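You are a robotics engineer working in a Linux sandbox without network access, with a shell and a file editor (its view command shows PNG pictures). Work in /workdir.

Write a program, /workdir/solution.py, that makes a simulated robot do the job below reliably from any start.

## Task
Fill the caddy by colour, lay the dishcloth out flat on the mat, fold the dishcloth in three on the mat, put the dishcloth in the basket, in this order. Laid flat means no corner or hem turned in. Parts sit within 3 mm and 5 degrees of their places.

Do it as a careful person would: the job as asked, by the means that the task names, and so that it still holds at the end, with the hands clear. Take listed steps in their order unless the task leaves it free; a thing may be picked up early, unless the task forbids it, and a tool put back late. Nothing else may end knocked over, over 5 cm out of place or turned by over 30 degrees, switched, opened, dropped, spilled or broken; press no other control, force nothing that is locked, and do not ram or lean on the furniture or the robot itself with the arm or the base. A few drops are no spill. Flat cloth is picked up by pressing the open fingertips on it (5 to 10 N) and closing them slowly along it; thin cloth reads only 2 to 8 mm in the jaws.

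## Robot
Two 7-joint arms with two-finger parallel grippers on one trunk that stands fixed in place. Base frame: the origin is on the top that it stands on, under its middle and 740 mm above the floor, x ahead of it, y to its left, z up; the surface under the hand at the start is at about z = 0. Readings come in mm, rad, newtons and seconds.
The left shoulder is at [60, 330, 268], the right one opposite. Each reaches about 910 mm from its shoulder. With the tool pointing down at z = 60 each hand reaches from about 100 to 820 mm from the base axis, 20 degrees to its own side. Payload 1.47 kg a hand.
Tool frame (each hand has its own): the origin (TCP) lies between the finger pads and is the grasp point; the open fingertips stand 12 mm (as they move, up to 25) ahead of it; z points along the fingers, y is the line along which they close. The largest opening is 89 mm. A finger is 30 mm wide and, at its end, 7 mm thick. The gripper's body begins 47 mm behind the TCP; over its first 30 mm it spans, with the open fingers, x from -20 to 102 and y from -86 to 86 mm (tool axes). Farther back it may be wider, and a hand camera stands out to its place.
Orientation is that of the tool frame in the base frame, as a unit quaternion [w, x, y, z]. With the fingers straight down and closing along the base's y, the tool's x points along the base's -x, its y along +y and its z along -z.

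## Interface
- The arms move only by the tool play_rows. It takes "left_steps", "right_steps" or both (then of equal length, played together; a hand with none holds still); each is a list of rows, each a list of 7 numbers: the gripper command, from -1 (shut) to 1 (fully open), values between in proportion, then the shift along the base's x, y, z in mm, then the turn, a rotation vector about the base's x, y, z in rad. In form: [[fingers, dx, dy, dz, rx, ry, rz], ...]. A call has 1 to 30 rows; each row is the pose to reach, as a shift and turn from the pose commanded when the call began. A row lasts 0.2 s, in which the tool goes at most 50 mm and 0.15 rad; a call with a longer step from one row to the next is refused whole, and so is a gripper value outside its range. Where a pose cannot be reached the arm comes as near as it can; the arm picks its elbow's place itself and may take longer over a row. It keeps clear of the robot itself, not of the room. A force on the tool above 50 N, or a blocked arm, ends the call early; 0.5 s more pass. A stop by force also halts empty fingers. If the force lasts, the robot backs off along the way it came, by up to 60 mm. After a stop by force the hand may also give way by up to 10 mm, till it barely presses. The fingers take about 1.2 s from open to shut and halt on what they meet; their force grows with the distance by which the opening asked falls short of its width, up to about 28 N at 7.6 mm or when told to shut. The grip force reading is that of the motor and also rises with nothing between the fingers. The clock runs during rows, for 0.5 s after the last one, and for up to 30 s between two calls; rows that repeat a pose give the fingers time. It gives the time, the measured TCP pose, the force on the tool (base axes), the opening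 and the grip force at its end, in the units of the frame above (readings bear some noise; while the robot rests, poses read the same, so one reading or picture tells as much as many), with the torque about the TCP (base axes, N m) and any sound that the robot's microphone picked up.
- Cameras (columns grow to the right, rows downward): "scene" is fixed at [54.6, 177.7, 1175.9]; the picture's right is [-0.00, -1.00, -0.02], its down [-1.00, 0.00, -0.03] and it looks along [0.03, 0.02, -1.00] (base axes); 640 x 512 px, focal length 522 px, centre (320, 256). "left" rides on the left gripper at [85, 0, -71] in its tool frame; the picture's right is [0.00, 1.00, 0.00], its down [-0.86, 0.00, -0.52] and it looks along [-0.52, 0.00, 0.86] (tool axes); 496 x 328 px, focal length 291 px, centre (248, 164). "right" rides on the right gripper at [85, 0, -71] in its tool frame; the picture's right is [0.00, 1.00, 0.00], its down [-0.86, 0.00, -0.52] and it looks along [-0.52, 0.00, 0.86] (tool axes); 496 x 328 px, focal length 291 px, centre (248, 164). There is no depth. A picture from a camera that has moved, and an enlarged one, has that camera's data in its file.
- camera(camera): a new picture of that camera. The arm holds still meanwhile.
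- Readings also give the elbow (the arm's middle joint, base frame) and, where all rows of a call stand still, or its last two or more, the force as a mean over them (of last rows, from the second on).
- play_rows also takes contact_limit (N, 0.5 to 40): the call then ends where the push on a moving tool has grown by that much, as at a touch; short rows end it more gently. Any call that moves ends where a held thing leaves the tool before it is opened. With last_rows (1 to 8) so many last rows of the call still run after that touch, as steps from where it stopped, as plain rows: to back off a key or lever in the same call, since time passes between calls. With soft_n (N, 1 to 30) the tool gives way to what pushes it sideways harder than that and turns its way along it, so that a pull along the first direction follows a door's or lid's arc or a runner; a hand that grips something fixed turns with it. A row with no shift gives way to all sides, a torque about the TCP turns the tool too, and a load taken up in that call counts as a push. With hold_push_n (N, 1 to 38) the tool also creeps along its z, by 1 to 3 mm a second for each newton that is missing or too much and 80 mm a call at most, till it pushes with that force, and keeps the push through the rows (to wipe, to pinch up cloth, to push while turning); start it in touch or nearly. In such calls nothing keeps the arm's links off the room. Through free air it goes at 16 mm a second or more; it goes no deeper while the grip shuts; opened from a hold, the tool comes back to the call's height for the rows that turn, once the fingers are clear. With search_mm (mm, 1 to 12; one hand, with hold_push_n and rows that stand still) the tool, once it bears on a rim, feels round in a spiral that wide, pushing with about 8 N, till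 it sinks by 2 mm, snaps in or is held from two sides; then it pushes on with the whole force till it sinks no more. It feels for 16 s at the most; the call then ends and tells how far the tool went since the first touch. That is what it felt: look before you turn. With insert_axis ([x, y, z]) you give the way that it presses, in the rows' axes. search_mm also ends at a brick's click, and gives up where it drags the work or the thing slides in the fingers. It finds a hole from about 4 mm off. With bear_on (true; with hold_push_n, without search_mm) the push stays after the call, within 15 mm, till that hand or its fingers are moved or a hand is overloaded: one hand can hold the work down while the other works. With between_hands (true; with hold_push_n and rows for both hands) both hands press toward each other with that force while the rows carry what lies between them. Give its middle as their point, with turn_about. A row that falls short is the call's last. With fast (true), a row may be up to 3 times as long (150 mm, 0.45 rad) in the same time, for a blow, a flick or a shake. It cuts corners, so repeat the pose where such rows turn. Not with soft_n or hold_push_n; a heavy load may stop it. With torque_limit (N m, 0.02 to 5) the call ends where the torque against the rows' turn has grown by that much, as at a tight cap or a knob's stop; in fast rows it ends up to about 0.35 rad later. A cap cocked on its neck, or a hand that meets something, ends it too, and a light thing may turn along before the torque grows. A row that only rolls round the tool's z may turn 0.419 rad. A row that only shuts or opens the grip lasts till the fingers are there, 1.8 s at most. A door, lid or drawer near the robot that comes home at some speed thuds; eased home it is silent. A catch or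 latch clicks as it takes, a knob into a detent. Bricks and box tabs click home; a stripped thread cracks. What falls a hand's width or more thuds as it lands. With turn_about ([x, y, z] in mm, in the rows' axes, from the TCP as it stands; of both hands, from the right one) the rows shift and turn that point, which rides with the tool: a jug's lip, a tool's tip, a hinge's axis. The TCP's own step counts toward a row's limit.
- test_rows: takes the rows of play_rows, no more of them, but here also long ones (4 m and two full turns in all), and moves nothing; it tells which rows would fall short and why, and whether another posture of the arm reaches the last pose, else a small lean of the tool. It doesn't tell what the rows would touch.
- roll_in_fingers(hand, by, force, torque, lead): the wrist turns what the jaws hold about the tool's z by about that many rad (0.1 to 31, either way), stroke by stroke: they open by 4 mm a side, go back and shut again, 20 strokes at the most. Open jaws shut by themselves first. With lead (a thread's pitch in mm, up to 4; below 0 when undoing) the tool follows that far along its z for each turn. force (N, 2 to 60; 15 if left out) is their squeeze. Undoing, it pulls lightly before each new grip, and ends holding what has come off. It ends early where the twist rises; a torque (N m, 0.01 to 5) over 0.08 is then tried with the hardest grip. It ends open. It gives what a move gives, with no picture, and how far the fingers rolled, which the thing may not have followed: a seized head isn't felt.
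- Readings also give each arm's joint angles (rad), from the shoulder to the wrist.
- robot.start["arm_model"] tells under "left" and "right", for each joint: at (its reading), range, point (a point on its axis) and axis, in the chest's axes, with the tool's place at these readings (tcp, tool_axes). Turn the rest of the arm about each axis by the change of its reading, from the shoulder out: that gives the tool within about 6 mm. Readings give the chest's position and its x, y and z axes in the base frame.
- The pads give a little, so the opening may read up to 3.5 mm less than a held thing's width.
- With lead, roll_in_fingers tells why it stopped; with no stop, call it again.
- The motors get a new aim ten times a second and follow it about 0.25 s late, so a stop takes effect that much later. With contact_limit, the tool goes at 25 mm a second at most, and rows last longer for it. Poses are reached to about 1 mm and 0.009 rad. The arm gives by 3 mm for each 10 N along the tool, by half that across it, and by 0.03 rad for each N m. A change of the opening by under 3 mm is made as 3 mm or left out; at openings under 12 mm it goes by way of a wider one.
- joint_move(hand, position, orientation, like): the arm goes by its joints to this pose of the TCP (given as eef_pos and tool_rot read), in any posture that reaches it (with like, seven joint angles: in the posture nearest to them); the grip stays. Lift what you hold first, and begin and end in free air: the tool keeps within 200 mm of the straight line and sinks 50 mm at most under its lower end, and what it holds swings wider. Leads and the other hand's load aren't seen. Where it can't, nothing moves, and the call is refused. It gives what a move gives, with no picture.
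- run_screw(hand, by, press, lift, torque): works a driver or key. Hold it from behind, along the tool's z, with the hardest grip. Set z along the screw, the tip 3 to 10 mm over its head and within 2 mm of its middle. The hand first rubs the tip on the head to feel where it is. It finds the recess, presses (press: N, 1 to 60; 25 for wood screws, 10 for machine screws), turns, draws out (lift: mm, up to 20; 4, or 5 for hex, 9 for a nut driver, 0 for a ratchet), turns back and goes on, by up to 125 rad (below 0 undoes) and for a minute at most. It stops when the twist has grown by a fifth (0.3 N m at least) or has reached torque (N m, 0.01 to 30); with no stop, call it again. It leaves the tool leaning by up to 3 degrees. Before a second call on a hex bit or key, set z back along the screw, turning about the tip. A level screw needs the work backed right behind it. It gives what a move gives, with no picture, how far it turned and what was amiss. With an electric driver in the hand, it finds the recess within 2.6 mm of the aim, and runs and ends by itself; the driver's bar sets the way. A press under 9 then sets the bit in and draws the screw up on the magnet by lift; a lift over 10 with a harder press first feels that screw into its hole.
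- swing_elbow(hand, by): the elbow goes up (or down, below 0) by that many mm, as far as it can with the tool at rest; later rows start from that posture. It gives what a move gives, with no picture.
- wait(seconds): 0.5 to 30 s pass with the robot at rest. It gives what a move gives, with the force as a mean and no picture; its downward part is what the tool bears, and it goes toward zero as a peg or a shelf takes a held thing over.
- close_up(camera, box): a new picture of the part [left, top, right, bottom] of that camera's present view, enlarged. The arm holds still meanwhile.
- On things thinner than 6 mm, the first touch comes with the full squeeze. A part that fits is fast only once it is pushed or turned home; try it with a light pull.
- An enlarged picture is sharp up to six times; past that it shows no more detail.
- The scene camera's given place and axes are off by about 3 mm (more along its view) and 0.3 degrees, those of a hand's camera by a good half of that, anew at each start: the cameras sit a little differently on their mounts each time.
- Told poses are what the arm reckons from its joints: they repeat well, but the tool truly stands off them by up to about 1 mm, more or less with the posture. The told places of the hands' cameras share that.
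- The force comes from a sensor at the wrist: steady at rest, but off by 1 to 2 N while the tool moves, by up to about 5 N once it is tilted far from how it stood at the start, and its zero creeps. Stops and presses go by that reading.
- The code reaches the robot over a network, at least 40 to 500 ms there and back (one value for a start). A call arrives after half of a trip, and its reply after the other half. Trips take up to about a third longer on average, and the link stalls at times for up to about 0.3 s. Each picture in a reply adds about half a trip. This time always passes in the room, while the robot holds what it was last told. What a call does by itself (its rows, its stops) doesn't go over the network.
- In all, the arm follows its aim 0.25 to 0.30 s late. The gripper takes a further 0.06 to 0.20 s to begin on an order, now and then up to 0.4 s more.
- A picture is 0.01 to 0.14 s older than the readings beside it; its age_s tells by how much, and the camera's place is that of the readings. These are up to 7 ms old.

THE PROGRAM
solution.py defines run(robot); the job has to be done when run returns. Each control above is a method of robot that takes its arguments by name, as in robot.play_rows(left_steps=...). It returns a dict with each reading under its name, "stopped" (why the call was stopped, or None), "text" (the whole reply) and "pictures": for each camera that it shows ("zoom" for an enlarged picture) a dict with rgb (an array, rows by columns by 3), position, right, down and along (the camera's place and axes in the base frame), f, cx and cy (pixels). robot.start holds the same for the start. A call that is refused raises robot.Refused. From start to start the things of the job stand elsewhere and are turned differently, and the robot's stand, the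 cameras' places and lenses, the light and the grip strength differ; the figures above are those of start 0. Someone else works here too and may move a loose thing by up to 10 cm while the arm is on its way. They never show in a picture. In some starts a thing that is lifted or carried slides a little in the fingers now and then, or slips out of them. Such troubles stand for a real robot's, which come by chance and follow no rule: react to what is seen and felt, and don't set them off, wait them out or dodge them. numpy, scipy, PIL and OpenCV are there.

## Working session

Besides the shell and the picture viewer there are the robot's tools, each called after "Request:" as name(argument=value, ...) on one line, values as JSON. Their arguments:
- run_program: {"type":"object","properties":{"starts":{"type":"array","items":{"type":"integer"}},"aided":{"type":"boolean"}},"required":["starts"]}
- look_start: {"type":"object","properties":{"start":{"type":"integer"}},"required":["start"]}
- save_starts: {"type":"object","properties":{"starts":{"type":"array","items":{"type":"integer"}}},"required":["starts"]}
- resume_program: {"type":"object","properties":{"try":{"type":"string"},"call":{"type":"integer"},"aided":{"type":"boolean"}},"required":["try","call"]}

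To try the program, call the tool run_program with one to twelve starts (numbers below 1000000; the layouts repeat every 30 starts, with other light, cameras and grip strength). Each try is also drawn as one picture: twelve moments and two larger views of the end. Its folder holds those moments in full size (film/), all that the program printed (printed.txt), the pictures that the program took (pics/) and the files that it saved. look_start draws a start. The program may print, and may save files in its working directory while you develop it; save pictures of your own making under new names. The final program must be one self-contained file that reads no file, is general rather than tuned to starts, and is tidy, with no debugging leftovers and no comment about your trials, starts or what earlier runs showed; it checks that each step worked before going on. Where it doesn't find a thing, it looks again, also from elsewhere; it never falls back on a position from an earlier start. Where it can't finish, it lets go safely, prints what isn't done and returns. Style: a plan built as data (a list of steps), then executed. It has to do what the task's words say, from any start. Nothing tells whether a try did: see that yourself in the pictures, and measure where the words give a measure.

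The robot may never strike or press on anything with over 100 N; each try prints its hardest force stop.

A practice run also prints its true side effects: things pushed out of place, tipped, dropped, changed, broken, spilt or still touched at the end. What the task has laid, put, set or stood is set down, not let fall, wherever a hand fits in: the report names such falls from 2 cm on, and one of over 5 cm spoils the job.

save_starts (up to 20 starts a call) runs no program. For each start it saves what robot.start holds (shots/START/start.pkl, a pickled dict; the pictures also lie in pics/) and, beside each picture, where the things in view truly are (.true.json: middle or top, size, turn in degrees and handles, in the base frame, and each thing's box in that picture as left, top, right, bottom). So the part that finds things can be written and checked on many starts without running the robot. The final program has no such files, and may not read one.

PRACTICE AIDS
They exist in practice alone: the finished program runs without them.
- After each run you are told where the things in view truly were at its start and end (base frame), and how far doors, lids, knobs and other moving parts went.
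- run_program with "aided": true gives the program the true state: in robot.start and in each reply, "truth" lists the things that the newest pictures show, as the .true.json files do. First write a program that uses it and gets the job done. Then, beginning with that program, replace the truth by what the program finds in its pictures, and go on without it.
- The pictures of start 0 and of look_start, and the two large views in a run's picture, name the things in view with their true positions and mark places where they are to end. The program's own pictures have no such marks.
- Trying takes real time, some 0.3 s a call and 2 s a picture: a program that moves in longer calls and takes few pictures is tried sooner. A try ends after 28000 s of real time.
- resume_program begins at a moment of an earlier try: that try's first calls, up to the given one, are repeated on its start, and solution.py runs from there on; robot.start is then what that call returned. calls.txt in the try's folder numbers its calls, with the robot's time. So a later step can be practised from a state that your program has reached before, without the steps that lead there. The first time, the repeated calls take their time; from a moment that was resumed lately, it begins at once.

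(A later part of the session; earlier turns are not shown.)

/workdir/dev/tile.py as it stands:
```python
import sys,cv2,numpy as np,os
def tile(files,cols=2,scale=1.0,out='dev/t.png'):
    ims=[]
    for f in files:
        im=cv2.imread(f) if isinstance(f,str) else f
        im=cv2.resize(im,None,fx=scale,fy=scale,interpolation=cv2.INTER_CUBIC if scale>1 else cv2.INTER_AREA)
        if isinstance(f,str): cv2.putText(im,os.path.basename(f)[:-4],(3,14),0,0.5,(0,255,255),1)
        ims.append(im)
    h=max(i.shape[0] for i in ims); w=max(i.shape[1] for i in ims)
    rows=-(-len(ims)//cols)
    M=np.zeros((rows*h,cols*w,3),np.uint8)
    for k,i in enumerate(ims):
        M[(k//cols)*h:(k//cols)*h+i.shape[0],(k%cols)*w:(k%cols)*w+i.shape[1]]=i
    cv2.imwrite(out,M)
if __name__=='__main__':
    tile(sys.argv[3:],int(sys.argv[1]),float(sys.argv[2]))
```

```bash
cd /workdir; cat src/e_plan.py; cat dev/dbg.py; cat dev/x8.py; cat dev/x5.py; cat mk.sh; ls runs/056_start59; cat runs/056_start59/printed.txt | head -50
```

```text
# ---------------------------------------------------------------- the plan

Step = collections.namedtuple('Step', 'name act is_done tries needs_previous')

PLAN = [
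    Step('find the mat', survey_mat, lambda job: job.mat is not None, 2, False),
    Step('fill the caddy by colour', fill_caddy, caddy_is_full, 10, False),
    Step('lay the dishcloth out flat', lay_flat, cloth_is_flat, 20, False),
    Step('fold the dishcloth in three', fold, cloth_is_folded, 5, True),
    Step('put the dishcloth in the basket', put_in_basket, cloth_is_in_basket, 4, True),
]


def put_down(job):
    """Sets down whatever the hands still hold, and leaves them open."""
    arms = job.arms
    if arms.opening['left'] == 0 and holds_tin(arms):
        lower_and_let_go(arms, arms.pose('left')[:2], TIN_GRIP - 4)
    holding = [hand for hand in HANDS if holds_cloth(arms, hand)][:1]
    for hand in HANDS:
        if arms.opening[hand] == 0 and hand not in holding:
            let_go(arms, [hand], 50)
    if holding == ['left']:
        arms.go('right', RIGHT_ASIDE)
    for hand in holding:
        trail(job, hand)


def succeeds(job, *actions):
    """Does these in turn and returns the last one's answer; after a setback the hands are emptied."""
    try:
        return [action(job) for action in actions][-1]
    except (Setback, job.arms.robot.Refused) as setback:
        print('Setback:', setback)
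        put_down(job)
        return False


def run(robot):
    job = Job(robot)
    tries = collections.Counter()
    at = 0
    while at < len(PLAN) and tries[at] < PLAN[at].tries:
        tries[at] += 1
        if succeeds(job, PLAN[at].act, PLAN[at].is_done):
            print('Done:', PLAN[at].name)
            at += 1
            continue
        while PLAN[at].needs_previous and not succeeds(job, PLAN[at - 1].is_done):
            at -= 1
    for step in PLAN[at:]:
        print('Not done:', step.name)

# ======== development hooks
import pickle, time, random
np.set_printoptions(precision=1, suppress=True, linewidth=200)
STARTS={521.9: 0, 514.4: 1, 703.4: 2, 442.9: 3, 481.8: 4, 502.4: 5, 405.6: 6, 466.8: 7, 487.8: 8, 507.9: 9, 397.3: 10, 434.5: 11, 453.2: 12, 489.1: 13, 402.0: 14, 451.6: 15, 538.0: 16, 505.7: 17, 413.3: 18, 617.0: 19, 479.9: 20, 555.4: 21, 445.4: 22, 615.6: 23, 480.9: 24, 600.9: 25, 407.9: 26, 439.7: 27, 487.6: 28, 412.1: 29}
def which(robot): return 'scene' in robot.start['pictures'] and STARTS.get(round(robot.start['pictures']['scene']['f'],1))

MODEL={'left': {'at': [-1.0184, -0.4859, 0.53041, 2.16543, 0.2419, 1.40866, 2.56127], 'range': [[-3.05433, 3.05433], [-2.02458, 2.05949], [-3.05433, 3.05433], [-0.05236, 3.15905], [-3.05433, 3.05433], [-1.65806, 3.10669], [-3.05433, 3.05433]], 'point': [[60.0, 330.0, 0.0], [60.0, 330.0, 0.0], [-11.8, 213.5, 259.1], [31.8, 233.7, 280.3], [334.9, 410.0, 299.1], [334.9, 410.0, 299.1], [398.5, 451.6, 202.1]], 'axis': [[0.0, 0.0, -1.0], [-0.8513, 0.5247, 0.0], [0.245, 0.3975, -0.8843], [-0.4996, 0.8334, 0.2362], [-0.8255, -0.5407, 0.1617], [-0.5479, 0.8365, -0.0002], [0.0002, 0.0003, 1.0]], 'slides': [False, False, False, False, False, False, False], 'tcp': [398.5, 451.6, 52.3], 'tool_axes': [[-1.0, 0.0005,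 0.0002], [0.0005, 1.0, -0.0003], [-0.0002, -0.0003, -1.0]]}, 'right': {'at': [0.33807, 0.13945, 0.59341, 1.54863, -0.07889, 1.4776, -2.20662], 'range': [[-3.05433, 3.05433], [-2.02458, 2.05949], [-3.05433, 3.05433], [-0.05236, 3.15905], [-3.05433, 3.05433], [-1.65806, 3.10669], [-3.05433, 3.05433]], 'point': [[60.0, -330.0, 0.0], [60.0, -330.0, 0.0], [98.4, -316.5, 290.2], [129.3, -274.5, 284.1], [341.1, 2.0, 329.1], [341.1, 2.0, 329.1], [386.4, 63.0, 232.1]], 'axis': [[0.0, 0.0, 1.0], [-0.3317, 0.9434, 0.0], [0.1311, 0.0461, 0.9903], [-0.7975, 0.5983, 0.0777], [0.5917, 0.8007, -0.0932], [-0.8043, 0.5943, -0.0007], [0.0005, -0.0006, -1.0]], 'slides': [False, False, False, False, False, False, False], 'tcp': [386.4, 62.9, 82.3], 'tool_axes': [[-1.0, 0.0005, -0.0005], [0.0005, 1.0, -0.0006], [0.0005, -0.0006, -1.0]]}}

def wall_gap(h,q):
    m=MODEL[h]; R=np.eye(3); t=np.zeros(3); pts=[]
    for i in range(4):
        p=np.array(m['point'][i]); a=np.array(m['axis'][i]); pts.append(R@p+t); ax=R@a
        Ri=Rotation.from_rotvec(a*(q[i]-m['at'][i])).as_matrix(); t=R@(p-Ri@p)+t; R=R@Ri
    ax=ax*(1 if h=='left' else -1); rr=48*math.sqrt(max(0,1-ax[0]**2))
    return min(pts[2][0]-34,pts[3][0]-rr,pts[3][0]+120*ax[0]-rr)+193
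LOG=open('log.txt','w'); DBG={'k':0,'calls':0,'arms':None,'wall':{}}
def log(*a):
    A=DBG['arms']; print('%3d %5.1f'%(DBG['calls'],A.readings['time'] if A else 0),*a,file=LOG,flush=True)
def say(*a): log(*a); print('%d'%DBG['calls'],*a)
def truth(name):
    for t in (DBG['arms'].readings.get('truth') or []):
        if isinstance(t,dict) and t['name']==name: return t
def show(tag,f=say):
    c=truth('dishcloth')
    if c:
        C=np.array(c['own_corners']); f(tag,C.astype(int).tolist(),np.linalg.norm(C-np.roll(C,-1,0),axis=1).round().astype(int),'open',c['lies_open'],'top',c['top_z'])
_init,_note,_move,_picture,_jaws=Arms.__init__,Arms.note,Arms.move,Arms.picture,Arms.jaws
def init(s,robot):
    _init(s,robot); DBG['arms']=s
    if s.readings['time']>1:
        for h in HANDS:
            q=s.readings[h+'_joint angles']; az=heading(np.array(s.readings[h+'_eef_pos'][:2])-ARM_BASE[h])
            s.yaw[h]=az-180; s.yaw[h]=s.pose(h)[3]; s.opening[h]=0 if s.gap(h)<11 else s.gap(h)
def note(s,r):
    _note(s,r); DBG['calls']+=1
    for h in HANDS:
        w=round(wall_gap(h,s.readings[h+'_joint angles']))
        if w<25 and DBG['wall'].get(h)!=w: say('WALL',h,w,s.pose(h))
        DBG['wall'][h]=w
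    if r.get('stopped'): (log if 'as much as was asked' in r['stopped'] or 'left the tool' in r['stopped'] else say)('STOP',r['stopped'][:110])
    t=r.get('text','')
    for line in t.split('\n'):
        if 'sound' in line or 'heard' in line: log('SOUND',line[:150])
    return r
def move(s,ways,**k):
    r=_move(s,ways,**k)
    for h in ways:
        log('move',h,s.pose(h),'F',s.force(h),'gap',s.gap(h),'q',' '.join('%.2f'%q for q in s.readings[h+'_joint angles']))
        if not r and length(s.pose(h)[:3]-ways[h][-1][:3])>8: say('SHORT',h,ways[h][-1],s.pose(h))
    return r
def jaws(s,hands,o,**k):
    r=_jaws(s,hands,o,**k)
    for h in hands: log('jaws',h,s.pose(h),'F',s.force(h),'gap',s.gap(h),k or '')
    return r
def picture(s,hand,box=None):
    import sys
    p=_picture(s,hand,box); f=sys._getframe(1)
    while f.f_code.co_name in ('plan','shoot','close_look','survey'): f=f.f_back
    name='%03d_%s_%s'%(DBG['calls'],f.f_code.co_name,hand[0]); DBG['name']=name
    pickle.dump((p,s.readings.get('truth')),open(name+'.pkl','wb')); cv2.imwrite(name+'.png',p['rgb'][...,::-1]); show('pic '+name,log)
    return p
Arms.__init__,Arms.note,Arms.move,Arms.picture,Arms.jaws=init,note,move,picture,jaws
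def guarded(f):
    def run(robot):
        try: f(robot)
        except Exception as e:
            import traceback; tb=traceback.extract_tb(e.__traceback__); log(traceback.format_exc()); print('EXC',repr(e)[:200],[(t.name,t.lineno) for t in tb[-3:]])
    return run

def dims(S):
    if S.area<0.1: return S.area
    a,b=S.extents(); return [int(q) for q in (a.min(),np.median(a),a.max(),b.min(),np.median(b),b.max(),S.bluntness())],round(S.area,2)
def DEV(job,tag,hole): say(tag)
_sm,_sb=survey_mat,survey_basket
def survey_mat(job):
    S=_sm(job)
    if S.area>0.08: show(str(dims(S)))
    return S
def survey_basket(job):
    r=_sb(job)
    if DBG.get('laid') and r[2].area>0.05: show('B '+str(dims(r[2])))
    DBG['laid']=True
    return r
_Job=Job.__init__
def job_init(s,robot):
    _Job(s,robot); variants(s,which(robot))
Job.__init__=job_init
def variants(job,v): pass
SIDE=[False]
def side_view(arms, edge=None):
    if not SIDE[0]: return
    if edge is not None:
        arms.go('right', pose((540,-330),300,-200), pose((545,edge[1]-190),130,-270,(0,30)), pose((545,edge[1]-150),-25,-270,(0,52)) if False else pose((545,edge[1]-170),15,-270,(0,45)), opening=OPEN)
    arms.picture('right')
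PLAN=[PLAN[0],PLAN[1],PLAN[2]._replace(tries=8),PLAN[3]._replace(tries=2),PLAN[4]._replace(tries=2)]
run=guarded(run)
PLAN=[PLAN[0],PLAN[2]._replace(tries=4),PLAN[3]._replace(tries=1),PLAN[4]._replace(tries=1)]
run=guarded(run)
#!/bin/bash
cd /workdir; cat src/a_motion.py src/b_vision.py src/c_tins.py src/d_cloth.py src/e_plan.py dev/dbg.py dev/$1.py > solution.py; python3 -m pyflakes solution.py 2>/dev/null | grep -i undefined; python3 -c "import solution"; rm -f log.txt
003_survey_mat_r.pkl
003_survey_mat_r.png
006_survey_caddy_l.pkl
006_survey_caddy_l.png
008_put_tin_home_l.pkl
008_put_tin_home_l.png
010_grip_tin_l.pkl
010_grip_tin_l.png
012_grip_tin_l.pkl
012_grip_tin_l.png
015_put_tin_home_l.pkl
015_put_tin_home_l.png
017_put_tin_home_l.pkl
017_put_tin_home_l.png
019_put_tin_home_l.pkl
019_put_tin_home_l.png
021_put_tin_home_l.pkl
021_put_tin_home_l.png
027_put_tin_home_l.pkl
027_put_tin_home_l.png
029_grip_tin_l.pkl
029_grip_tin_l.png
031_grip_tin_l.pkl
031_grip_tin_l.png
034_put_tin_home_l.pkl
034_put_tin_home_l.png
036_put_tin_home_l.pkl
036_put_tin_home_l.png
038_put_tin_home_l.pkl
038_put_tin_home_l.png
040_put_tin_home_l.pkl
040_put_tin_home_l.png
046_put_tin_home_l.pkl
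046_put_tin_home_l.png
048_grip_tin_l.pkl
048_grip_tin_l.png
050_grip_tin_l.pkl
050_grip_tin_l.png
053_put_tin_home_l.pkl
053_put_tin_home_l.png
055_put_tin_home_l.pkl
055_put_tin_home_l.png
057_put_tin_home_l.pkl
057_put_tin_home_l.png
064_survey_caddy_l.pkl
064_survey_caddy_l.png
066_put_tin_home_l.pkl
066_put_tin_home_l.png
068_grip_tin_l.pkl
068_grip_tin_l.png
070_grip_tin_l.pkl
070_grip_tin_l.png
073_put_tin_home_l.pkl
073_put_tin_home_l.png
075_put_tin_home_l.pkl
075_put_tin_home_l.png
082_survey_caddy_l.pkl
082_survey_caddy_l.png
084_put_tin_home_l.pkl
084_put_tin_home_l.png
086_grip_tin_l.pkl
086_grip_tin_l.png
088_grip_tin_l.pkl
088_grip_tin_l.png
090_grip_tin_l.pkl
090_grip_tin_l.png
092_grip_tin_l.pkl
092_grip_tin_l.png
094_grip_tin_l.pkl
094_grip_tin_l.png
100_grip_tin_l.pkl
100_grip_tin_l.png
102_grip_tin_l.pkl
102_grip_tin_l.png
108_grip_tin_l.pkl
108_grip_tin_l.png
110_grip_tin_l.pkl
110_grip_tin_l.png
117_survey_caddy_l.pkl
117_survey_caddy_l.png
119_survey_caddy_l.pkl
119_survey_caddy_l.png
121_survey_caddy_l.pkl
121_survey_caddy_l.png
123_survey_caddy_l.pkl
123_survey_caddy_l.png
126_survey_caddy_l.pkl
126_survey_caddy_l.png
128_survey_caddy_l.pkl
128_survey_caddy_l.png
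130_survey_caddy_l.pkl
130_survey_caddy_l.png
132_survey_caddy_l.pkl
132_survey_caddy_l.png
135_survey_caddy_l.pkl
135_survey_caddy_l.png
137_survey_caddy_l.pkl
137_survey_caddy_l.png
139_survey_caddy_l.pkl
139_survey_caddy_l.png
141_survey_caddy_l.pkl
141_survey_caddy_l.png
144_survey_caddy_l.pkl
144_survey_caddy_l.png
146_survey_caddy_l.pkl
146_survey_caddy_l.png
148_survey_caddy_l.pkl
148_survey_caddy_l.png
150_survey_caddy_l.pkl
150_survey_caddy_l.png
153_survey_caddy_l.pkl
153_survey_caddy_l.png
155_survey_caddy_l.pkl
155_survey_caddy_l.png
157_survey_caddy_l.pkl
157_survey_caddy_l.png
159_survey_caddy_l.pkl
159_survey_caddy_l.png
162_survey_caddy_l.pkl
162_survey_caddy_l.png
164_survey_caddy_l.pkl
164_survey_caddy_l.png
166_survey_caddy_l.pkl
166_survey_caddy_l.png
168_survey_caddy_l.pkl
168_survey_caddy_l.png
171_survey_caddy_l.pkl
171_survey_caddy_l.png
173_survey_caddy_l.pkl
173_survey_caddy_l.png
175_survey_caddy_l.pkl
175_survey_caddy_l.png
177_survey_caddy_l.pkl
177_survey_caddy_l.png
calls.txt
film
film.png
log.txt
pics
printed.txt
solution.py
Done: find the mat
Setback: a tin slid in the fingers
Setback: a tin slid in the fingers
93 SHORT left [ -17.5  -94.2   92.  -180.     0.     0. ] [  -3.2  -94.1   99.1 -180.1    0.1   -0. ]
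95 SHORT left [ -17.5  -94.2   27.  -180.     0.     0. ] [  -2.8  -93.9   97.6 -180.1    0.     0. ]
101 SHORT left [ -18.2  -94.5   92.  -180.     0.     0. ] [  -5.7  -94.3   98.3 -180.1    0.1   -0. ]
103 SHORT left [ -18.2  -94.5   27.  -180.     0.     0. ] [  -5.2  -94.4   98.5 -180.1    0.     0. ]
109 SHORT left [ -17.8  -94.2   92.  -180.     0.     0. ] [  -3.6  -94.1   98.4 -180.1    0.1    0.1]
111 SHORT left [ -17.8  -94.2   27.  -180.     0.     0. ] [  -3.6  -94.1   97.  -180.     0.     0. ]
Setback: a tin could not be gripped
Setback: the caddy and its five tins are not all in sight
Setback: the caddy and its five tins are not all in sight
Setback: the caddy and its five tins are not all in sight
Setback: the caddy and its five tins are not all in sight
Setback: the caddy and its five tins are not all in sight
Setback: the caddy and its five tins are not all in sight
Setback: the caddy and its five tins are not all in sight
Not done: fill the caddy by colour
Not done: lay the dishcloth out flat
Not done: fold the dishcloth in three
Not done: put the dishcloth in the basket
```

```bash
cd /workdir; grep -v ' pic ' runs/056_start59/log.txt | sed -n 1,140p | cut -c1-190; python3 - <<'E'
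import pickle,glob
for f in sorted(glob.glob('/workdir/runs/056_start59/*.pkl'))[:40]:
    p,t=pickle.load(open(f,'rb'))
    print(f.split('/')[-1],[(x['name'][:12],[round(c) for c in x['centre']]) for x in (t or []) if isinstance(x,dict) and 'rooib' in x['name'] and 'tin' in x['name']])
E
```

```text
  1   4.6 move left [ 379.6  560.6  220.  -139.9   -0.2   -0.1] F [ 0.3  0.1 -0.2] gap 88.8 q -0.61 -0.26 -0.01 2.26 -0.01 1.14 0.08
  2   8.1 move right [320.2 156.8 413.9 -90.2   0.4  31. ] F [-0.9  0.3 -0.5] gap 88.8 q 0.81 -0.12 0.13 1.77 0.36 1.07 -0.72
  4  12.1 move right [ 400.1 -479.8  350.3  -59.9   -0.1   -0.2] F [0.1 0.2 0.1] gap 88.8 q 0.58 -0.51 -0.72 1.95 -0.33 1.59 -2.18
  5  16.7 move left [ 279.5 -137.3  413.4 -270.2   -0.2  -31. ] F [0.2 0.1 0.2] gap 88.8 q 0.24 -0.32 0.63 1.88 0.58 1.14 -0.84
  7  21.1 move left [ 175.8 -237.   138.2 -179.8   -0.1    0.1] F [0.  0.2 0.1] gap 61.9 q 0.72 0.56 0.80 1.66 -0.43 1.12 1.65
  9  22.6 move left [ 294.  -114.9  162.7 -179.8   -0.1   -0.2] F [0.1 0.1 0.1] gap 61.9 q 0.24 0.23 0.90 1.98 -0.20 1.03 1.24
 11  23.8 move left [ 295.6 -118.4   92.1 -180.     0.3    0.2] F [-0.4  0.4  0. ] gap 61.9 q 0.33 0.37 0.81 2.04 -0.36 0.87 1.34
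 13  27.2 move left [ 295.7 -116.8   26.6 -179.9    0.1   -0.2] F [-0.1  0.2  0. ] gap 61.9 q 0.41 0.49 0.71 2.08 -0.48 0.73 1.42
 14  28.6 jaws left [ 295.6 -116.8   26.6 -179.9    0.1   -0.2] F [-0.2  0.1  0.4] gap 38.9 
 16  30.8 move left [ 295.7 -117.    62.3 -180.    -0.3    0. ] F [ 0.   0.1 -0.7] gap 38.9 q 0.36 0.42 0.76 2.06 -0.39 0.81 1.36
 18  34.0 move left [ 266.1 -169.5   62.4 -179.5    0.3    0.3] F [-0.1  0.  -0.5] gap 38.9 q 0.52 0.53 0.74 1.91 -0.47 0.88 1.51
 20  36.9 move left [ 223.  -204.    63.2 -179.5    0.1   -0.2] F [-0.1  0.2 -0.5] gap 38.9 q 0.64 0.58 0.73 1.83 -0.48 0.91 1.60
 22  39.8 move left [ 179.7 -236.7   62.9 -179.5   -0.3    0.1] F [ 0.1  0.2 -0.5] gap 38.9 q 0.77 0.65 0.71 1.73 -0.50 0.96 1.68
 23  42.0 STOP stopped in row 1 (left hand): the force on the tool changed by as much as was asked; the commanded pose now li
 23  42.0 move left [ 178.4 -237.2   32.6 -179.5    0.1   -0.1] F [-0.2 -0.4  0.4] gap 38.9 q 0.79 0.70 0.69 1.74 -0.56 0.90 1.72
 24  44.0 jaws left [ 178.6 -237.2   32.4 -179.5    0.1   -0.1] F [0.2 0.2 0. ] gap 56.1 
 25  45.0 move left [ 179.4 -237.1  119.4 -179.5    0.1   -0.2] F [-0.2  0.4 -0.5] gap 56.1 q 0.74 0.57 0.76 1.68 -0.44 1.06 1.65
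 26  46.0 move left [ 234.4 -236.2  138.5 -179.2   -0.5    0.1] F [-0.1  0.   0. ] gap 61.9 q 0.70 0.59 0.74 1.58 -0.41 1.14 1.54
 28  47.8 move left [ 361.2 -113.1  161.9 -180.3    0.5   -0. ] F [-0.1 -0.1  0. ] gap 61.9 q 0.27 0.34 0.79 1.84 -0.29 1.07 1.17
 30  49.1 move left [ 363.2 -117.    91.4 -180.    -0.2    0.1] F [-0.5  0.2  0.1] gap 61.9 q 0.33 0.46 0.72 1.89 -0.38 0.93 1.23
 32  52.4 move left [ 364.  -116.6   27.8 -180.    -0.1    0. ] F [ 0.   0.1 -0.1] gap 61.9 q 0.39 0.58 0.64 1.93 -0.47 0.79 1.29
 33  53.9 jaws left [ 364.1 -116.7   28.  -180.    -0.1    0. ] F [-0.3  0.   0.4] gap 39.3 
 35  56.0 move left [ 364.1 -115.8   63.8 -179.9   -0.1   -0. ] F [ 0.   0.2 -0.9] gap 39.3 q 0.34 0.51 0.70 1.92 -0.43 0.87 1.26
 37  59.2 move left [ 322.3 -157.5   63.7 -180.     0.3   -0.2] F [ 0.3  0.2 -0.8] gap 39.3 q 0.46 0.55 0.69 1.86 -0.45 0.89 1.38
 39  62.3 move left [ 279.9 -197.1   64.3 -179.5   -0.1    0.1] F [ 0.2  0.2 -0.5] gap 39.3 q 0.60 0.61 0.68 1.77 -0.46 0.93 1.48
 41  65.5 move left [ 239.  -237.3   64.3 -179.5   -0.1    0.1] F [ 0.   0.2 -0.6] gap 39.3 q 0.73 0.68 0.66 1.65 -0.48 0.98 1.57
 42  67.6 STOP stopped in row 1 (left hand): the force on the tool changed by as much as was asked; the commanded pose now li
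 42  67.6 move left [ 238.5 -237.3   34.  -179.5    0.2   -0.1] F [-0.4  0.2  0.6] gap 39.3 q 0.74 0.73 0.65 1.67 -0.53 0.93 1.60
 43  69.3 jaws left [ 238.7 -237.2   33.8 -179.5    0.2   -0.1] F [-0.2 -0.1  0.1] gap 55.6 
 44  70.3 move left [ 238.  -236.9  119.9 -179.5    0.2   -0.2] F [0.1 0.1 0. ] gap 55.6 q 0.71 0.60 0.71 1.61 -0.43 1.09 1.54
 45  71.5 move left [ 292.8 -236.1  138.5 -179.2   -0.2    0.1] F [-0.1  0.1  0.1] gap 61.5 q 0.68 0.64 0.68 1.48 -0.41 1.18 1.44
 47  73.4 move left [ 130.2 -100.8  161.6 -180.2    0.5    0.2] F [0.  0.2 0. ] gap 61.5 q 0.46 -0.10 0.94 2.23 0.09 0.97 1.34
 49  74.8 move left [  72.8 -102.9   91.7 -180.2   -0.1   -0.2] F [ 0.  -0.1  0.3] gap 61.5 q 0.53 0.08 1.02 2.34 -0.09 0.76 1.61
 51  78.1 move left [  73.5 -102.1   27.5 -179.7   -0.2   -0. ] F [0. 0. 0.] gap 61.5 q 0.66 0.29 0.86 2.37 -0.39 0.61 1.83
 52  79.5 jaws left [  73.5 -102.2   27.4 -179.5   -0.2   -0. ] F [ 0.1 -0.2  0.3] gap 39.3 
 54  81.7 move left [  73.7 -102.8   63.4 -179.5   -0.1   -0. ] F [-0.1 -0.1 -0.3] gap 39.3 q 0.58 0.18 0.96 2.36 -0.23 0.69 1.71
 56  85.5 move left [ 146.5  -79.3   63.8 -179.5   -0.2   -0. ] F [ 0.   0.  -0.4] gap 39.3 q 0.44 0.10 0.92 2.41 -0.13 0.67 1.46
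 58  87.2 move left [  73.2 -102.3   73.  -179.7    0.1    0.5] F [ 0.5  0.2 -1. ] gap 39.3 q 0.53 0.16 1.01 2.35 -0.21 0.73 1.70
 59  89.0 STOP stopped in row 1 (left hand): the force on the tool changed by as much as was asked; the commanded pose now li
 59  89.0 move left [  73.4 -102.6   53.5 -179.7    0.6    0.1] F [0.1 0.3 0. ] gap 39.3 q 0.58 0.22 0.96 2.36 -0.31 0.68 1.78
 60  90.2 jaws left [  73.3 -102.6   53.4 -179.7    0.6    0.1] F [ 0.   0.  -0.2] gap 56.5 
 61  91.2 move left [  73.8 -102.1  119.7 -179.5    0.6    0. ] F [0.  0.1 0. ] gap 56.5 q 0.48 -0.02 1.06 2.31 0.01 0.84 1.54
 62  92.0 move right [ 400.  -479.6  350.3  -59.9    0.1    0.2] F [0.1 0.  0. ] gap 88.8 q 0.57 -0.52 -0.72 1.95 -0.33 1.59 -2.18
 63  95.5 move left [ 279.8 -137.1  414.  -270.3   -0.3  -30.7] F [-0.4  0.1  0.3] gap 88.8 q 0.67 -0.26 0.29 1.88 0.42 1.09 -0.73
 65  99.6 move left [ 292.3 -234.2  138.9 -179.     0.2    0.1] F [-0.2  0.2 -0.2] gap 61.9 q 0.93 0.55 0.33 1.50 -0.19 1.12 1.32
 67 101.4 move left [ 129.7  -99.7  161.4 -179.5   -0.     0.1] F [0.2 0.2 0. ] gap 61.9 q 0.95 -0.07 0.46 2.24 0.04 0.97 1.39
 69 102.8 move left [  72.2 -103.1   92.3 -180.    -0.1    0.3] F [0.  0.3 0.1] gap 61.9 q 1.01 0.05 0.54 2.33 -0.04 0.77 1.57
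 71 106.2 move left [  73.4 -102.5   26.4 -180.2    0.     0.1] F [-0.1  0.   0.1] gap 61.9 q 1.03 0.22 0.50 2.38 -0.19 0.58 1.68
 72 107.7 jaws left [  73.5 -102.7   26.7 -180.2   -0.1   -0.2] F [-0.2 -0.3  0. ] gap 38.9 
 74 109.8 move left [  73.4 -102.9   63.  -180.2    0.1    0.1] F [ 0.2 -0.1 -0.7] gap 39.3 q 1.01 0.12 0.53 2.36 -0.10 0.68 1.61
 76 110.8 move left [  73.4 -102.3   72.2 -180.2    0.1    0.1] F [ 0.  -0.1 -0.4] gap 39.3 q 1.01 0.10 0.53 2.36 -0.08 0.71 1.59
 77 113.1 STOP stopped in row 1 (left hand): the force on the tool changed by as much as was asked; the commanded pose now li
 77 113.1 move left [  73.8 -103.1   40.  -180.2    0.1    0.1] F [-0.1 -0.1  0.6] gap 39.3 q 1.02 0.18 0.51 2.37 -0.16 0.62 1.66
 78 114.3 jaws left [  73.8 -103.1   39.9 -180.2    0.1    0.1] F [-0.1  0.1  0.1] gap 56.1 
 79 115.3 move left [  73.7 -103.1  120.6 -180.2    0.2   -0.1] F [0.2 0.  0.1] gap 56.1 q 0.99 -0.01 0.55 2.31 0.01 0.84 1.53
 80 116.1 move right [ 400.1 -479.7  350.1  -59.9    0.1    0.2] F [0.  0.1 0. ] gap 88.8 q 0.57 -0.52 -0.72 1.95 -0.33 1.59 -2.18
 81 119.6 move left [ 280.6 -136.9  414.2 -270.3   -0.2  -30.7] F [-0.6 -0.1  0.2] gap 88.8 q 1.00 -0.25 0.01 1.89 0.33 1.05 -0.67
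 83 123.7 move left [ 292.  -236.7  137.2 -179.2    0.5    0.1] F [-0.1 -0.2  0.3] gap 61.9 q 1.19 0.54 -0.00 1.50 -0.01 1.10 1.20
 85 125.6 move left [ 129.9 -101.   162.1 -180.    -0.2   -0.1] F [-0.2  0.   0. ] gap 61.9 q 1.30 -0.06 0.10 2.23 0.01 0.97 1.40
 87 127.0 move left [  73.2 -102.5   91.9 -180.1    0.1   -0. ] F [-0.1 -0.1  0.2] gap 61.9 q 1.35 0.04 0.19 2.34 -0.01 0.76 1.55
 89 128.4 move left [ 131.1  -96.2  162.6 -180.     0.    -0.1] F [-0.2 -0.1  0.1] gap 61.9 q 1.27 -0.08 0.13 2.25 0.01 0.97 1.40
 91 129.4 move left [ 129.3  -94.4  161.4 -180.1    0.     0. ] F [-0.1  0.   0.1] gap 61.9 q 1.27 -0.08 0.13 2.26 0.01 0.96 1.40
 93 131.0 move left [  -3.2  -94.1   99.1 -180.1    0.1   -0. ] F [-0.2  0.1  0.1] gap 61.9 q 1.40 0.02 0.32 2.35 -0.01 0.78 1.72
 93 131.0 SHORT left [ -17.5  -94.2   92.  -180.     0.     0. ] [  -3.2  -94.1   99.1 -180.1    0.1   -0. ]
 95 132.0 move left [  -2.8  -93.9   97.6 -180.1    0.     0. ] F [0.  0.1 0.2] gap 61.9 q 1.40 0.02 0.32 2.35 -0.01 0.78 1.72
 95 132.0 SHORT left [ -17.5  -94.2   27.  -180.     0.     0. ] [  -2.8  -93.9   97.6 -180.1    0.     0. ]
 96 133.8 jaws left [  -2.8  -94.    97.6 -180.1    0.     0. ] F [0.3 0.1 0.1] gap 0.0 
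 97 135.6 jaws left [  -2.8  -93.9   97.5 -180.1    0.     0. ] F [0.  0.2 0.1] gap 61.5 
 98 136.4 move left [  -3.6  -93.7  120.3 -180.     0.     0. ] F [ 0.  -0.1  0.1] gap 61.5 q 1.39 -0.03 0.33 2.33 0.01 0.84 1.71
 99 137.8 move left [ 130.6  -94.   162.  -180.     0.     0. ] F [-0.1 -0.1  0.1] gap 61.5 q 1.22 -0.09 0.18 2.26 0.02 0.97 1.39
101 139.4 move left [  -5.7  -94.3   98.3 -180.1    0.1   -0. ] F [-0.3 -0.1  0.2] gap 61.5 q 1.35 0.02 0.37 2.34 -0.01 0.78 1.74
101 139.4 SHORT left [ -18.2  -94.5   92.  -180.     0.     0. ] [  -5.7  -94.3   98.3 -180.1    0.1   -0. ]
103 140.4 move left [  -5.2  -94.4   98.5 -180.1    0.     0. ] F [-0.2  0.1  0. ] gap 61.5 q 1.35 0.02 0.37 2.35 -0.01 0.78 1.73
103 140.4 SHORT left [ -18.2  -94.5   27.  -180.     0.     0. ] [  -5.2  -94.4   98.5 -180.1    0.     0. ]
104 142.0 jaws left [  -5.2  -94.4   98.4 -180.     0.     0. ] F [0.1 0.1 0.1] gap 0.0 
105 143.8 jaws left [  -5.2  -94.4   98.4 -180.     0.     0. ] F [ 0.1 -0.1 -0.1] gap 61.9 
106 144.7 move left [  -5.   -94.1  119.5 -180.     0.     0. ] F [-0.3  0.1 -0.1] gap 61.9 q 1.35 -0.02 0.38 2.32 0.01 0.84 1.71
107 146.1 move left [ 129.9  -95.   162.7 -180.     0.     0. ] F [-0.1  0.  -0.1] gap 61.9 q 1.18 -0.08 0.23 2.25 0.02 0.97 1.39
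109 147.7 move left [  -3.6  -94.1   98.4 -180.1    0.1    0.1] F [-0.2  0.   0.1] gap 61.9 q 1.31 0.02 0.41 2.35 -0.01 0.78 1.73
109 147.7 SHORT left [ -17.8  -94.2   92.  -180.     0.     0. ] [  -3.6  -94.1   98.4 -180.1    0.1    0.1]
111 148.7 move left [  -3.6  -94.1   97.  -180.     0.     0. ] F [-0.1 -0.2  0.1] gap 61.9 q 1.31 0.02 0.41 2.35 -0.01 0.77 1.73
111 148.7 SHORT left [ -17.8  -94.2   27.  -180.     0.     0. ] [  -3.6  -94.1   97.  -180.     0.     0. ]
112 150.5 jaws left [  -3.5  -94.1   97.  -180.     0.     0. ] F [-0.1 -0.1  0. ] gap 0.0 
113 152.3 jaws left [  -3.5  -94.1   96.9 -180.     0.     0. ] F [-0.1 -0.3  0.1] gap 61.9 
114 153.1 move left [  -3.8  -94.5  120.4 -180.     0.    -0.1] F [0. 0. 0.] gap 61.9 q 1.30 -0.02 0.42 2.32 0.01 0.84 1.71
115 154.0 move right [ 400.  -480.2  350.   -59.8   -0.2   -0.3] F [ 0.  -0.1 -0.3] gap 88.8 q 0.57 -0.51 -0.72 1.95 -0.33 1.59 -2.18
116 157.2 move left [ 279.7 -136.8  414.4 -269.9   -0.1  -30.9] F [-0.3 -0.1  0.3] gap 88.8 q 1.32 -0.26 -0.26 1.90 0.23 1.03 -0.59
118 159.4 move left [ 333.3  -67.8  413.4 -254.7    8.   -29.8] F [-0.4 -0.1  0.2] gap 88.8 q 1.23 -0.40 -0.29 2.03 0.09 1.00 -0.39
120 161.7 move left [ 242.8  -66.7  414.4 -275.2   -2.5  -31.3] F [-0.1 -0.3  0.3] gap 88.8 q 1.34 -0.53 -0.27 2.11 0.18 1.08 -0.64
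122 164.4 move left [ 311.  -199.7  413.5 -245.1   12.7  -27.9] F [-0.2 -0.3  0.2] gap 88.8 q 1.23 -0.06 -0.10 1.73 0.00 0.94 -0.01
124 166.2 move right [ 400.1 -480.   350.   -60.4    0.1    0.2] F [ 0.1 -0.1 -0.3] gap 88.8 q 0.57 -0.52 -0.72 1.95 -0.33 1.59 -2.18
125 167.8 move left [ 280.4 -136.9  414.9 -269.9    0.   -31.2] F [-0.2  0.1  0.4] gap 88.8 q 1.31 -0.26 -0.25 1.90 0.23 1.02 -0.59
127 169.9 move left [ 333.7  -67.9  413.5 -254.9    8.3  -29.9] F [ 0.2 -0.3  0.6] gap 88.8 q 1.18 -0.40 -0.24 2.03 0.11 1.00 -0.42
129 172.2 move left [ 242.1  -66.6  413.9 -275.    -2.7  -31.1] F [0.1 0.  0.3] gap 88.8 q 1.33 -0.52 -0.26 2.10 0.18 1.09 -0.64
131 174.9 move left [ 310.7 -200.7  414.3 -244.8   12.8  -27.8] F [-0.2 -0.2  0.1] gap 88.8 q 1.22 -0.06 -0.09 1.72 -0.00 0.94 -0.00
133 176.6 move right [ 400.2 -480.2  350.   -59.9   -0.1   -0.4] F [ 0.1 -0.2 -0.4] gap 88.8 q 0.57 -0.51 -0.72 1.95 -0.33 1.59 -2.18
134 178.2 move left [ 280.  -137.5  414.2 -270.1    0.1  -30.8] F [-0.2 -0.3  0.4] gap 88.8 q 1.23 -0.26 -0.18 1.90 0.25 1.03 -0.61
136 180.5 move left [ 334.2  -67.1  414.2 -255.4    7.6  -30.4] F [-0.2 -0.2  0.4] gap 88.8 q 1.16 -0.40 -0.23 2.03 0.14 1.00 -0.45
138 182.7 move left [ 242.6  -66.9  413.5 -275.    -2.6  -30.7] F [0.1 0.  0.6] gap 88.8 q 1.26 -0.51 -0.21 2.10 0.21 1.10 -0.66
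140 185.2 move left [ 309.9 -200.2  414.4 -245.    13.3  -28. ] F [-0.3  0.3  0.5] gap 88.8 q 1.15 -0.07 -0.01 1.74 -0.00 0.93 -0.00
142 186.9 move right [ 399.5 -479.5  349.9  -59.9    0.1    0.2] F [ 0.1  0.  -0.4] gap 88.8 q 0.57 -0.52 -0.72 1.96 -0.33 1.59 -2.18
143 188.5 move left [ 280.7 -137.4  414.2 -269.6    0.2  -30.9] F [-0.2  0.2  0.3] gap 88.8 q 1.22 -0.25 -0.17 1.90 0.26 1.03 -0.61
145 190.7 move left [ 334.1  -67.6  414.4 -254.9    7.9  -30. ] F [-0.2 -0.2  0.3] gap 88.8 q 1.10 -0.39 -0.18 2.02 0.16 1.00 -0.45
147 193.0 move left [ 241.8  -66.8  413.7 -275.3   -2.6  -31.1] F [-0.2  0.   0.3] gap 88.8 q 1.21 -0.51 -0.18 2.10 0.25 1.10 -0.69
149 195.7 move left [ 310.1 -199.8  413.4 -244.9   13.   -28. ] F [-0.5 -0.1  0.1] gap 88.8 q 1.09 -0.07 0.04 1.74 0.01 0.93 -0.01
151 197.4 move right [ 399.7 -479.9  350.   -59.9   -0.    -0.3] F [ 0.1 -0.1  0.1] gap 88.8 q 0.57 -0.51 -0.72 1.95 -0.33 1.59 -2.18
152 199.0 move left [ 280.3 -137.3  414.3 -269.7    0.2  -30.8] F [-0.1  0.3  0.3] gap 88.8 q 1.17 -0.25 -0.14 1.90 0.27 1.04 -0.62
154 201.2 move left [ 333.5  -67.4  413.8 -255.2    7.7  -30.3] F [ 0.1 -0.3  0.1] gap 88.8 q 1.06 -0.39 -0.15 2.03 0.18 1.00 -0.47
156 203.5 move left [ 242.4  -67.5  413.7 -274.7   -2.5  -31. ] F [-0.1  0.   0.4] gap 88.8 q 1.16 -0.50 -0.14 2.10 0.27 1.11 -0.70
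158 206.1 move left [ 310.  -199.5  414.3 -245.3   12.6  -27.8] F [-0.2 -0.3  0.6] gap 88.8 q 1.05 -0.07 0.07 1.73 0.02 0.94 -0.02
160 207.8 move right [ 400.3 -479.7  350.3  -59.9    0.1    0.2] F [ 0.   0.1 -0.3] gap 88.8 q 0.57 -0.52 -0.72 1.95 -0.33 1.59 -2.19
161 209.4 move left [ 280.4 -137.3  414.7 -269.8   -0.   -31.4] F [-0.3  0.   0.3] gap 88.8 q 1.07 -0.25 -0.05 1.90 0.31 1.04 -0.65
163 211.6 move left [ 333.7  -67.5  413.4 -254.9    8.   -29.4] F [-0.2 -0.3  0.3] gap 88.8 q 1.01 -0.38 -0.12 2.02 0.19 1.02 -0.47
165 213.9 move left [ 241.8  -66.6  414.3 -275.2   -2.9  -31.1] F [-0.1  0.   0.3] gap 88.8 q 1.13 -0.50 -0.12 2.10 0.29 1.11 -0.73
167 216.5 move left [ 311.1 -200.4  413.8 -244.9   13.   -28.2] F [-0.2  0.1  0. ] gap 88.8 q 1.01 -0.07 0.11 1.73 0.02 0.93 -0.02
169 218.2 move right [ 400.2 -479.9  350.   -60.4   -0.    -0.3] F [-0.1 -0.3 -0.1] gap 88.8 q 0.57 -0.51 -0.72 1.95 -0.33 1.59 -2.17
170 219.8 move left [ 280.2 -136.9  413.7 -270.1    0.5  -30.8] F [0.1 0.  0. ] gap 88.8 q 1.03 -0.25 -0.01 1.90 0.31 1.04 -0.65
172 221.8 move left [ 333.3  -67.5  414.7 -254.9    7.7  -30. ] F [-0.4  0.   0.3] gap 88.8 q 0.97 -0.38 -0.09 2.02 0.22 1.02 -0.49
174 224.1 move left [ 242.7  -67.4  413.3 -274.8   -2.5  -31.1] F [-0.1  0.   0.4] gap 88.8 q 1.08 -0.50 -0.09 2.10 0.31 1.11 -0.74
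176 226.6 move left [ 310.  -199.3  415.  -245.3   13.   -28.2] F [-0.4  0.   0.3] gap 88.8 q 0.97 -0.07 0.15 1.74 0.03 0.93 -0.03
003_survey_mat_r.pkl [('rooibos tin', [75, -102, 36])]
006_survey_caddy_l.pkl [('rooibos tin', [75, -102, 36])]
008_put_tin_home_l.pkl [('rooibos tin', [75, -102, 36])]
010_grip_tin_l.pkl [('rooibos tin', [75, -102, 36])]
012_grip_tin_l.pkl [('rooibos tin', [75, -102, 36])]
015_put_tin_home_l.pkl [('rooibos tin', [75, -102, 36])]
017_put_tin_home_l.pkl [('rooibos tin', [75, -102, 36])]
019_put_tin_home_l.pkl [('rooibos tin', [75, -102, 36])]
021_put_tin_home_l.pkl [('rooibos tin', [75, -102, 36])]
027_put_tin_home_l.pkl [('rooibos tin', [75, -102, 36])]
029_grip_tin_l.pkl [('rooibos tin', [75, -102, 36])]
031_grip_tin_l.pkl [('rooibos tin', [75, -102, 36])]
034_put_tin_home_l.pkl [('rooibos tin', [75, -102, 36])]
036_put_tin_home_l.pkl [('rooibos tin', [75, -102, 36])]
038_put_tin_home_l.pkl [('rooibos tin', [75, -102, 36])]
040_put_tin_home_l.pkl [('rooibos tin', [75, -102, 36])]
046_put_tin_home_l.pkl [('rooibos tin', [75, -102, 36])]
048_grip_tin_l.pkl [('rooibos tin', [75, -102, 36])]
050_grip_tin_l.pkl [('rooibos tin', [75, -102, 36])]
053_put_tin_home_l.pkl [('rooibos tin', [75, -102, 36])]
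055_put_tin_home_l.pkl [('rooibos tin', [75, -103, 72])]
057_put_tin_home_l.pkl [('rooibos tin', [147, -80, 46])]
064_survey_caddy_l.pkl [('rooibos tin', [74, -103, 36])]
066_put_tin_home_l.pkl [('rooibos tin', [74, -103, 36])]
068_grip_tin_l.pkl [('rooibos tin', [74, -103, 36])]
070_grip_tin_l.pkl [('rooibos tin', [74, -103, 36])]
073_put_tin_home_l.pkl [('rooibos tin', [74, -103, 36])]
075_put_tin_home_l.pkl [('rooibos tin', [74, -103, 59])]
082_survey_caddy_l.pkl [('rooibos tin', [75, -103, 36])]
084_put_tin_home_l.pkl [('rooibos tin', [75, -103, 36])]
086_grip_tin_l.pkl [('rooibos tin', [75, -103, 36])]
088_grip_tin_l.pkl [('rooibos tin', [-10, -94, 36])]
090_grip_tin_l.pkl [('rooibos tin', [-15, -94, 36])]
092_grip_tin_l.pkl [('rooibos tin', [-15, -94, 36])]
094_grip_tin_l.pkl [('rooibos tin', [-15, -94, 36])]
100_grip_tin_l.pkl [('rooibos tin', [-15, -94, 36])]
102_grip_tin_l.pkl [('rooibos tin', [-15, -94, 36])]
108_grip_tin_l.pkl [('rooibos tin', [-15, -94, 36])]
110_grip_tin_l.pkl [('rooibos tin', [-15, -94, 36])]
117_survey_caddy_l.pkl [('rooibos tin', [-15, -94, 36])]
```

View /workdir/runs/056_start59/film.png

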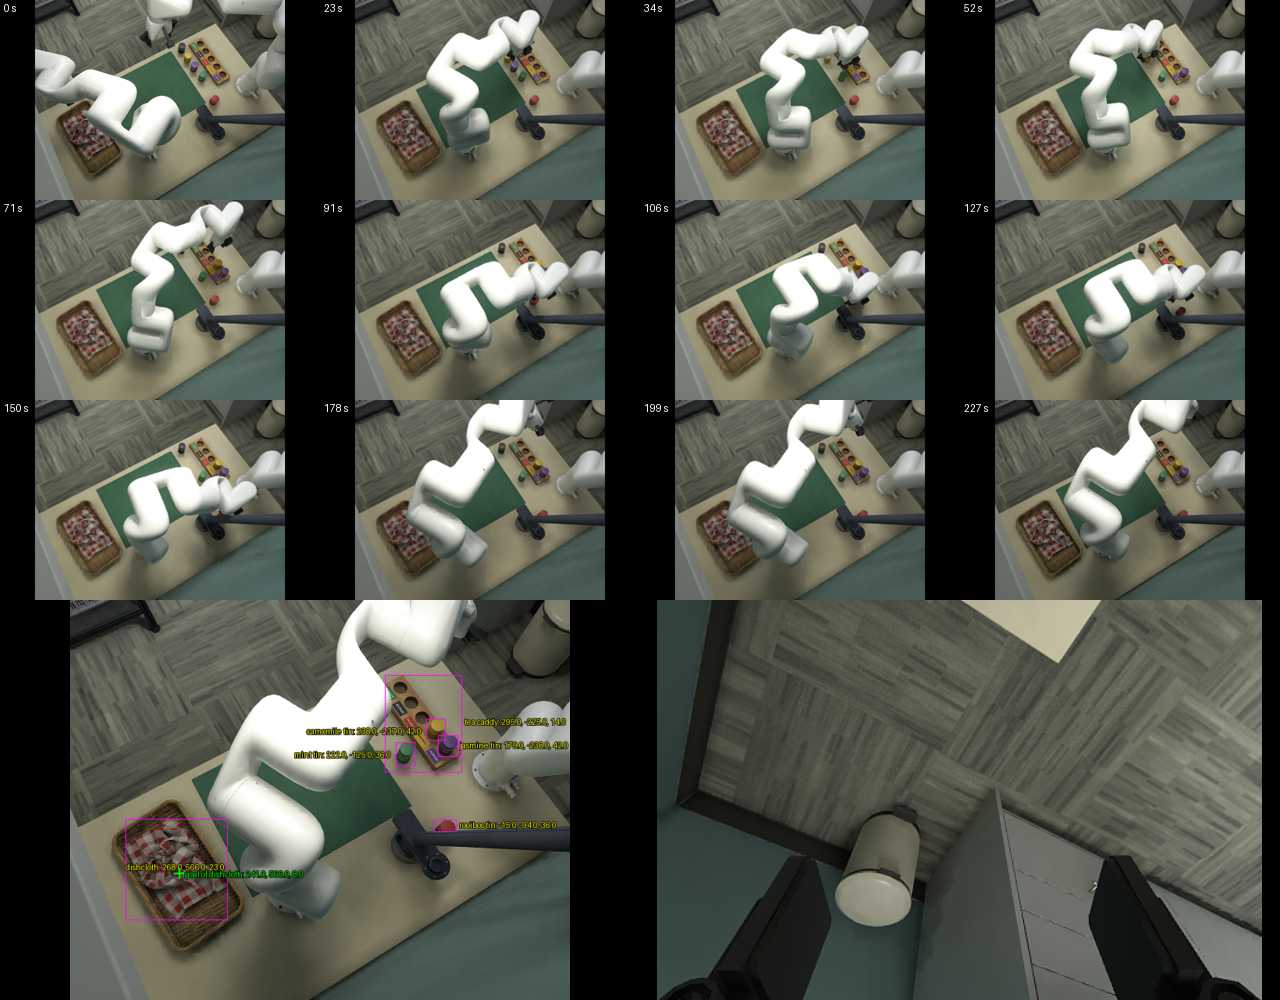

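```bash
cd /workdir; python3 dev/tile.py 3 1 runs/056_start59/{086_grip_tin_l,088_grip_tin_l,090_grip_tin_l,094_grip_tin_l,117_survey_caddy_l,121_survey_caddy_l}.png; cat dev/x9.py; python3 - <<'E'
import json,glob
import numpy as np
P=[]
for f in sorted(glob.glob('/workdir/shots/*/pics/*scene*.true.json')+glob.glob('/workdir/shots/*/*scene*.true.json')):
    t=json.load(open(f))
    t=t if isinstance(t,list) else t.get('things',t)
    P+=[x['centre'] for x in t if isinstance(x,dict) and x['name'].endswith(' tin')]
P=np.array(P); print(len(P),P.min(0),P.max(0)); print(np.sort(P[:,0])[:30])
E
```

```text
T={421.1: {'end': [523.0757041185836, 56.91484166670514], 'out': [0.993883734490101, 0.11043152772650773], 'cr': [0.05594126701354979, -0.0027833080291748136], 'cl': [0.002067966461181625, -0.030576000213623056], 'm': [288.0, 600.0], 'ax': [0.9996573249755573, -0.026176948307873153]}, 439.4: {'end': [529.6383090281481, 63.611359844808504], 'out': [0.9801201449755603, 0.1984048926137824], 'cr': [0.057652873992919906, 0.06086658477783202], 'cl': [0.027049465179443344, -0.005547056198120126], 'm': [238.0, 596.0], 'ax': [0.9990482215818578, 0.043619387365336]}, 427.1: {'end': [532.0605840642345, 58.342183293398065], 'out': [0.9945054536722041, 0.10468477738546056], 'cr': [-0.006875591278076187, -0.029805431365966806], 'cl': [0.1133002471923828, 0.040932884216308585], 'm': [252.0, 584.0], 'ax': [0.9990482215818578, 0.043619387365336]}, 216.9: {'end': [531.2333187631997, 76.4135915668139], 'out': [0.9781392736507241, 0.20795086280665911], 'cr': [0.02529565811157225, -0.01160694122314454], 'cl': [-0.020437078475952164, -0.019129047393798837], 'm': [176.0, 582.0], 'ax': [0.9902680687415704, -0.13917310096006544]}, 221.4: {'end': [527.7774812709478, 54.94663665266895], 'out': [0.9867133401121246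, 0.16247087260421364], 'cr': [-0.028686599731445328, -0.022946367263793954], 'cl': [-0.024813489913940445, -0.01901031494140626], 'm': [190.0, 606.0], 'ax': [0.9563047559630354, -0.29237170472273677]}, 381.0: {'end': [520.0937465099319, 32.141314476403764], 'out': [0.9993273353546392, 0.03667256212751358], 'cr': [0.053442878723144516, 0.041868438720703116], 'cl': [0.040984077453613266, 0.0339467430114746], 'm': [200.0, 586.0], 'ax': [0.9993908270190958, 0.03489949670250097]}}
class Fake:
    def matches(s,p): return True
@guarded
def run(robot):
    global far_end
    job=Job(robot); job.mat=np.array([[93,-66],[466,426.]]); arms=job.arms
    t=T[min(T,key=lambda k:abs(k-robot.start['time']))]
    job.cast={'left':np.array(t['cl']),'right':np.array(t['cr'])}; job.sheet=Fake()
    far_end=lambda s:(np.array(t['end']),np.array(t['out'])); middle,axis=np.array(t['m']),np.array(t['ax'])
    def rel(tag):
        arms.picture('left'); c=truth('dishcloth'); C=np.array(c['own_corners'])
        r=np.c_[(C[:,:2]-middle)@axis,(C[:,:2]-middle)@left_of(axis),C[:,2]].round().astype(int)
        say(tag,r.tolist(),c['lies_open'])
    def B(*stations, aside=5):
        return [pose(middle + x * axis - aside * left_of(axis), z, heading(axis) - 90, -lean * axis) for x, z, lean in stations]
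    before(); scoop(job)
    carry(arms, {'left': [pose(ARM_BASE['left'] + 330 * AHEAD, 350, arms.yaw['left'])]})
    arms.swing('left', *B((-150, 350, 0))); rel('over')
    variant(arms,B,rel)
    arms.jaws(['left'], [20, 20])
    arms.go('left', *B((135, 45, 32), (160, 90, 25), (160, 200, 0)), step=20); rel('end')
def before(): pass
def variant(arms,B,rel):
    carry(arms, {'left': B((-168, 310, 0), (-165, 265, 0), aside=0) + B((40, 120, 0))}, 15); rel('mid')
    carry(arms, {'left': B((104, 50, 0), aside=27)}, 15); rel('taut')
    carry(arms, {'left': B((106, 28, 0), aside=22)}, 15); rel('low')
    arms.go('left', *B((108, 22, 32)), step=6, contact_limit=6); rel('laid')
150 [  75. -145.   36.] [ 451. -102.   36.]
[ 75.  86.  89.  90.  91.  99.  99. 100. 102. 104. 105. 112. 113. 116.
 117. 118. 120. 121. 121. 122. 124. 125. 127. 132. 132. 132. 132. 139.
 141. 145.]
```

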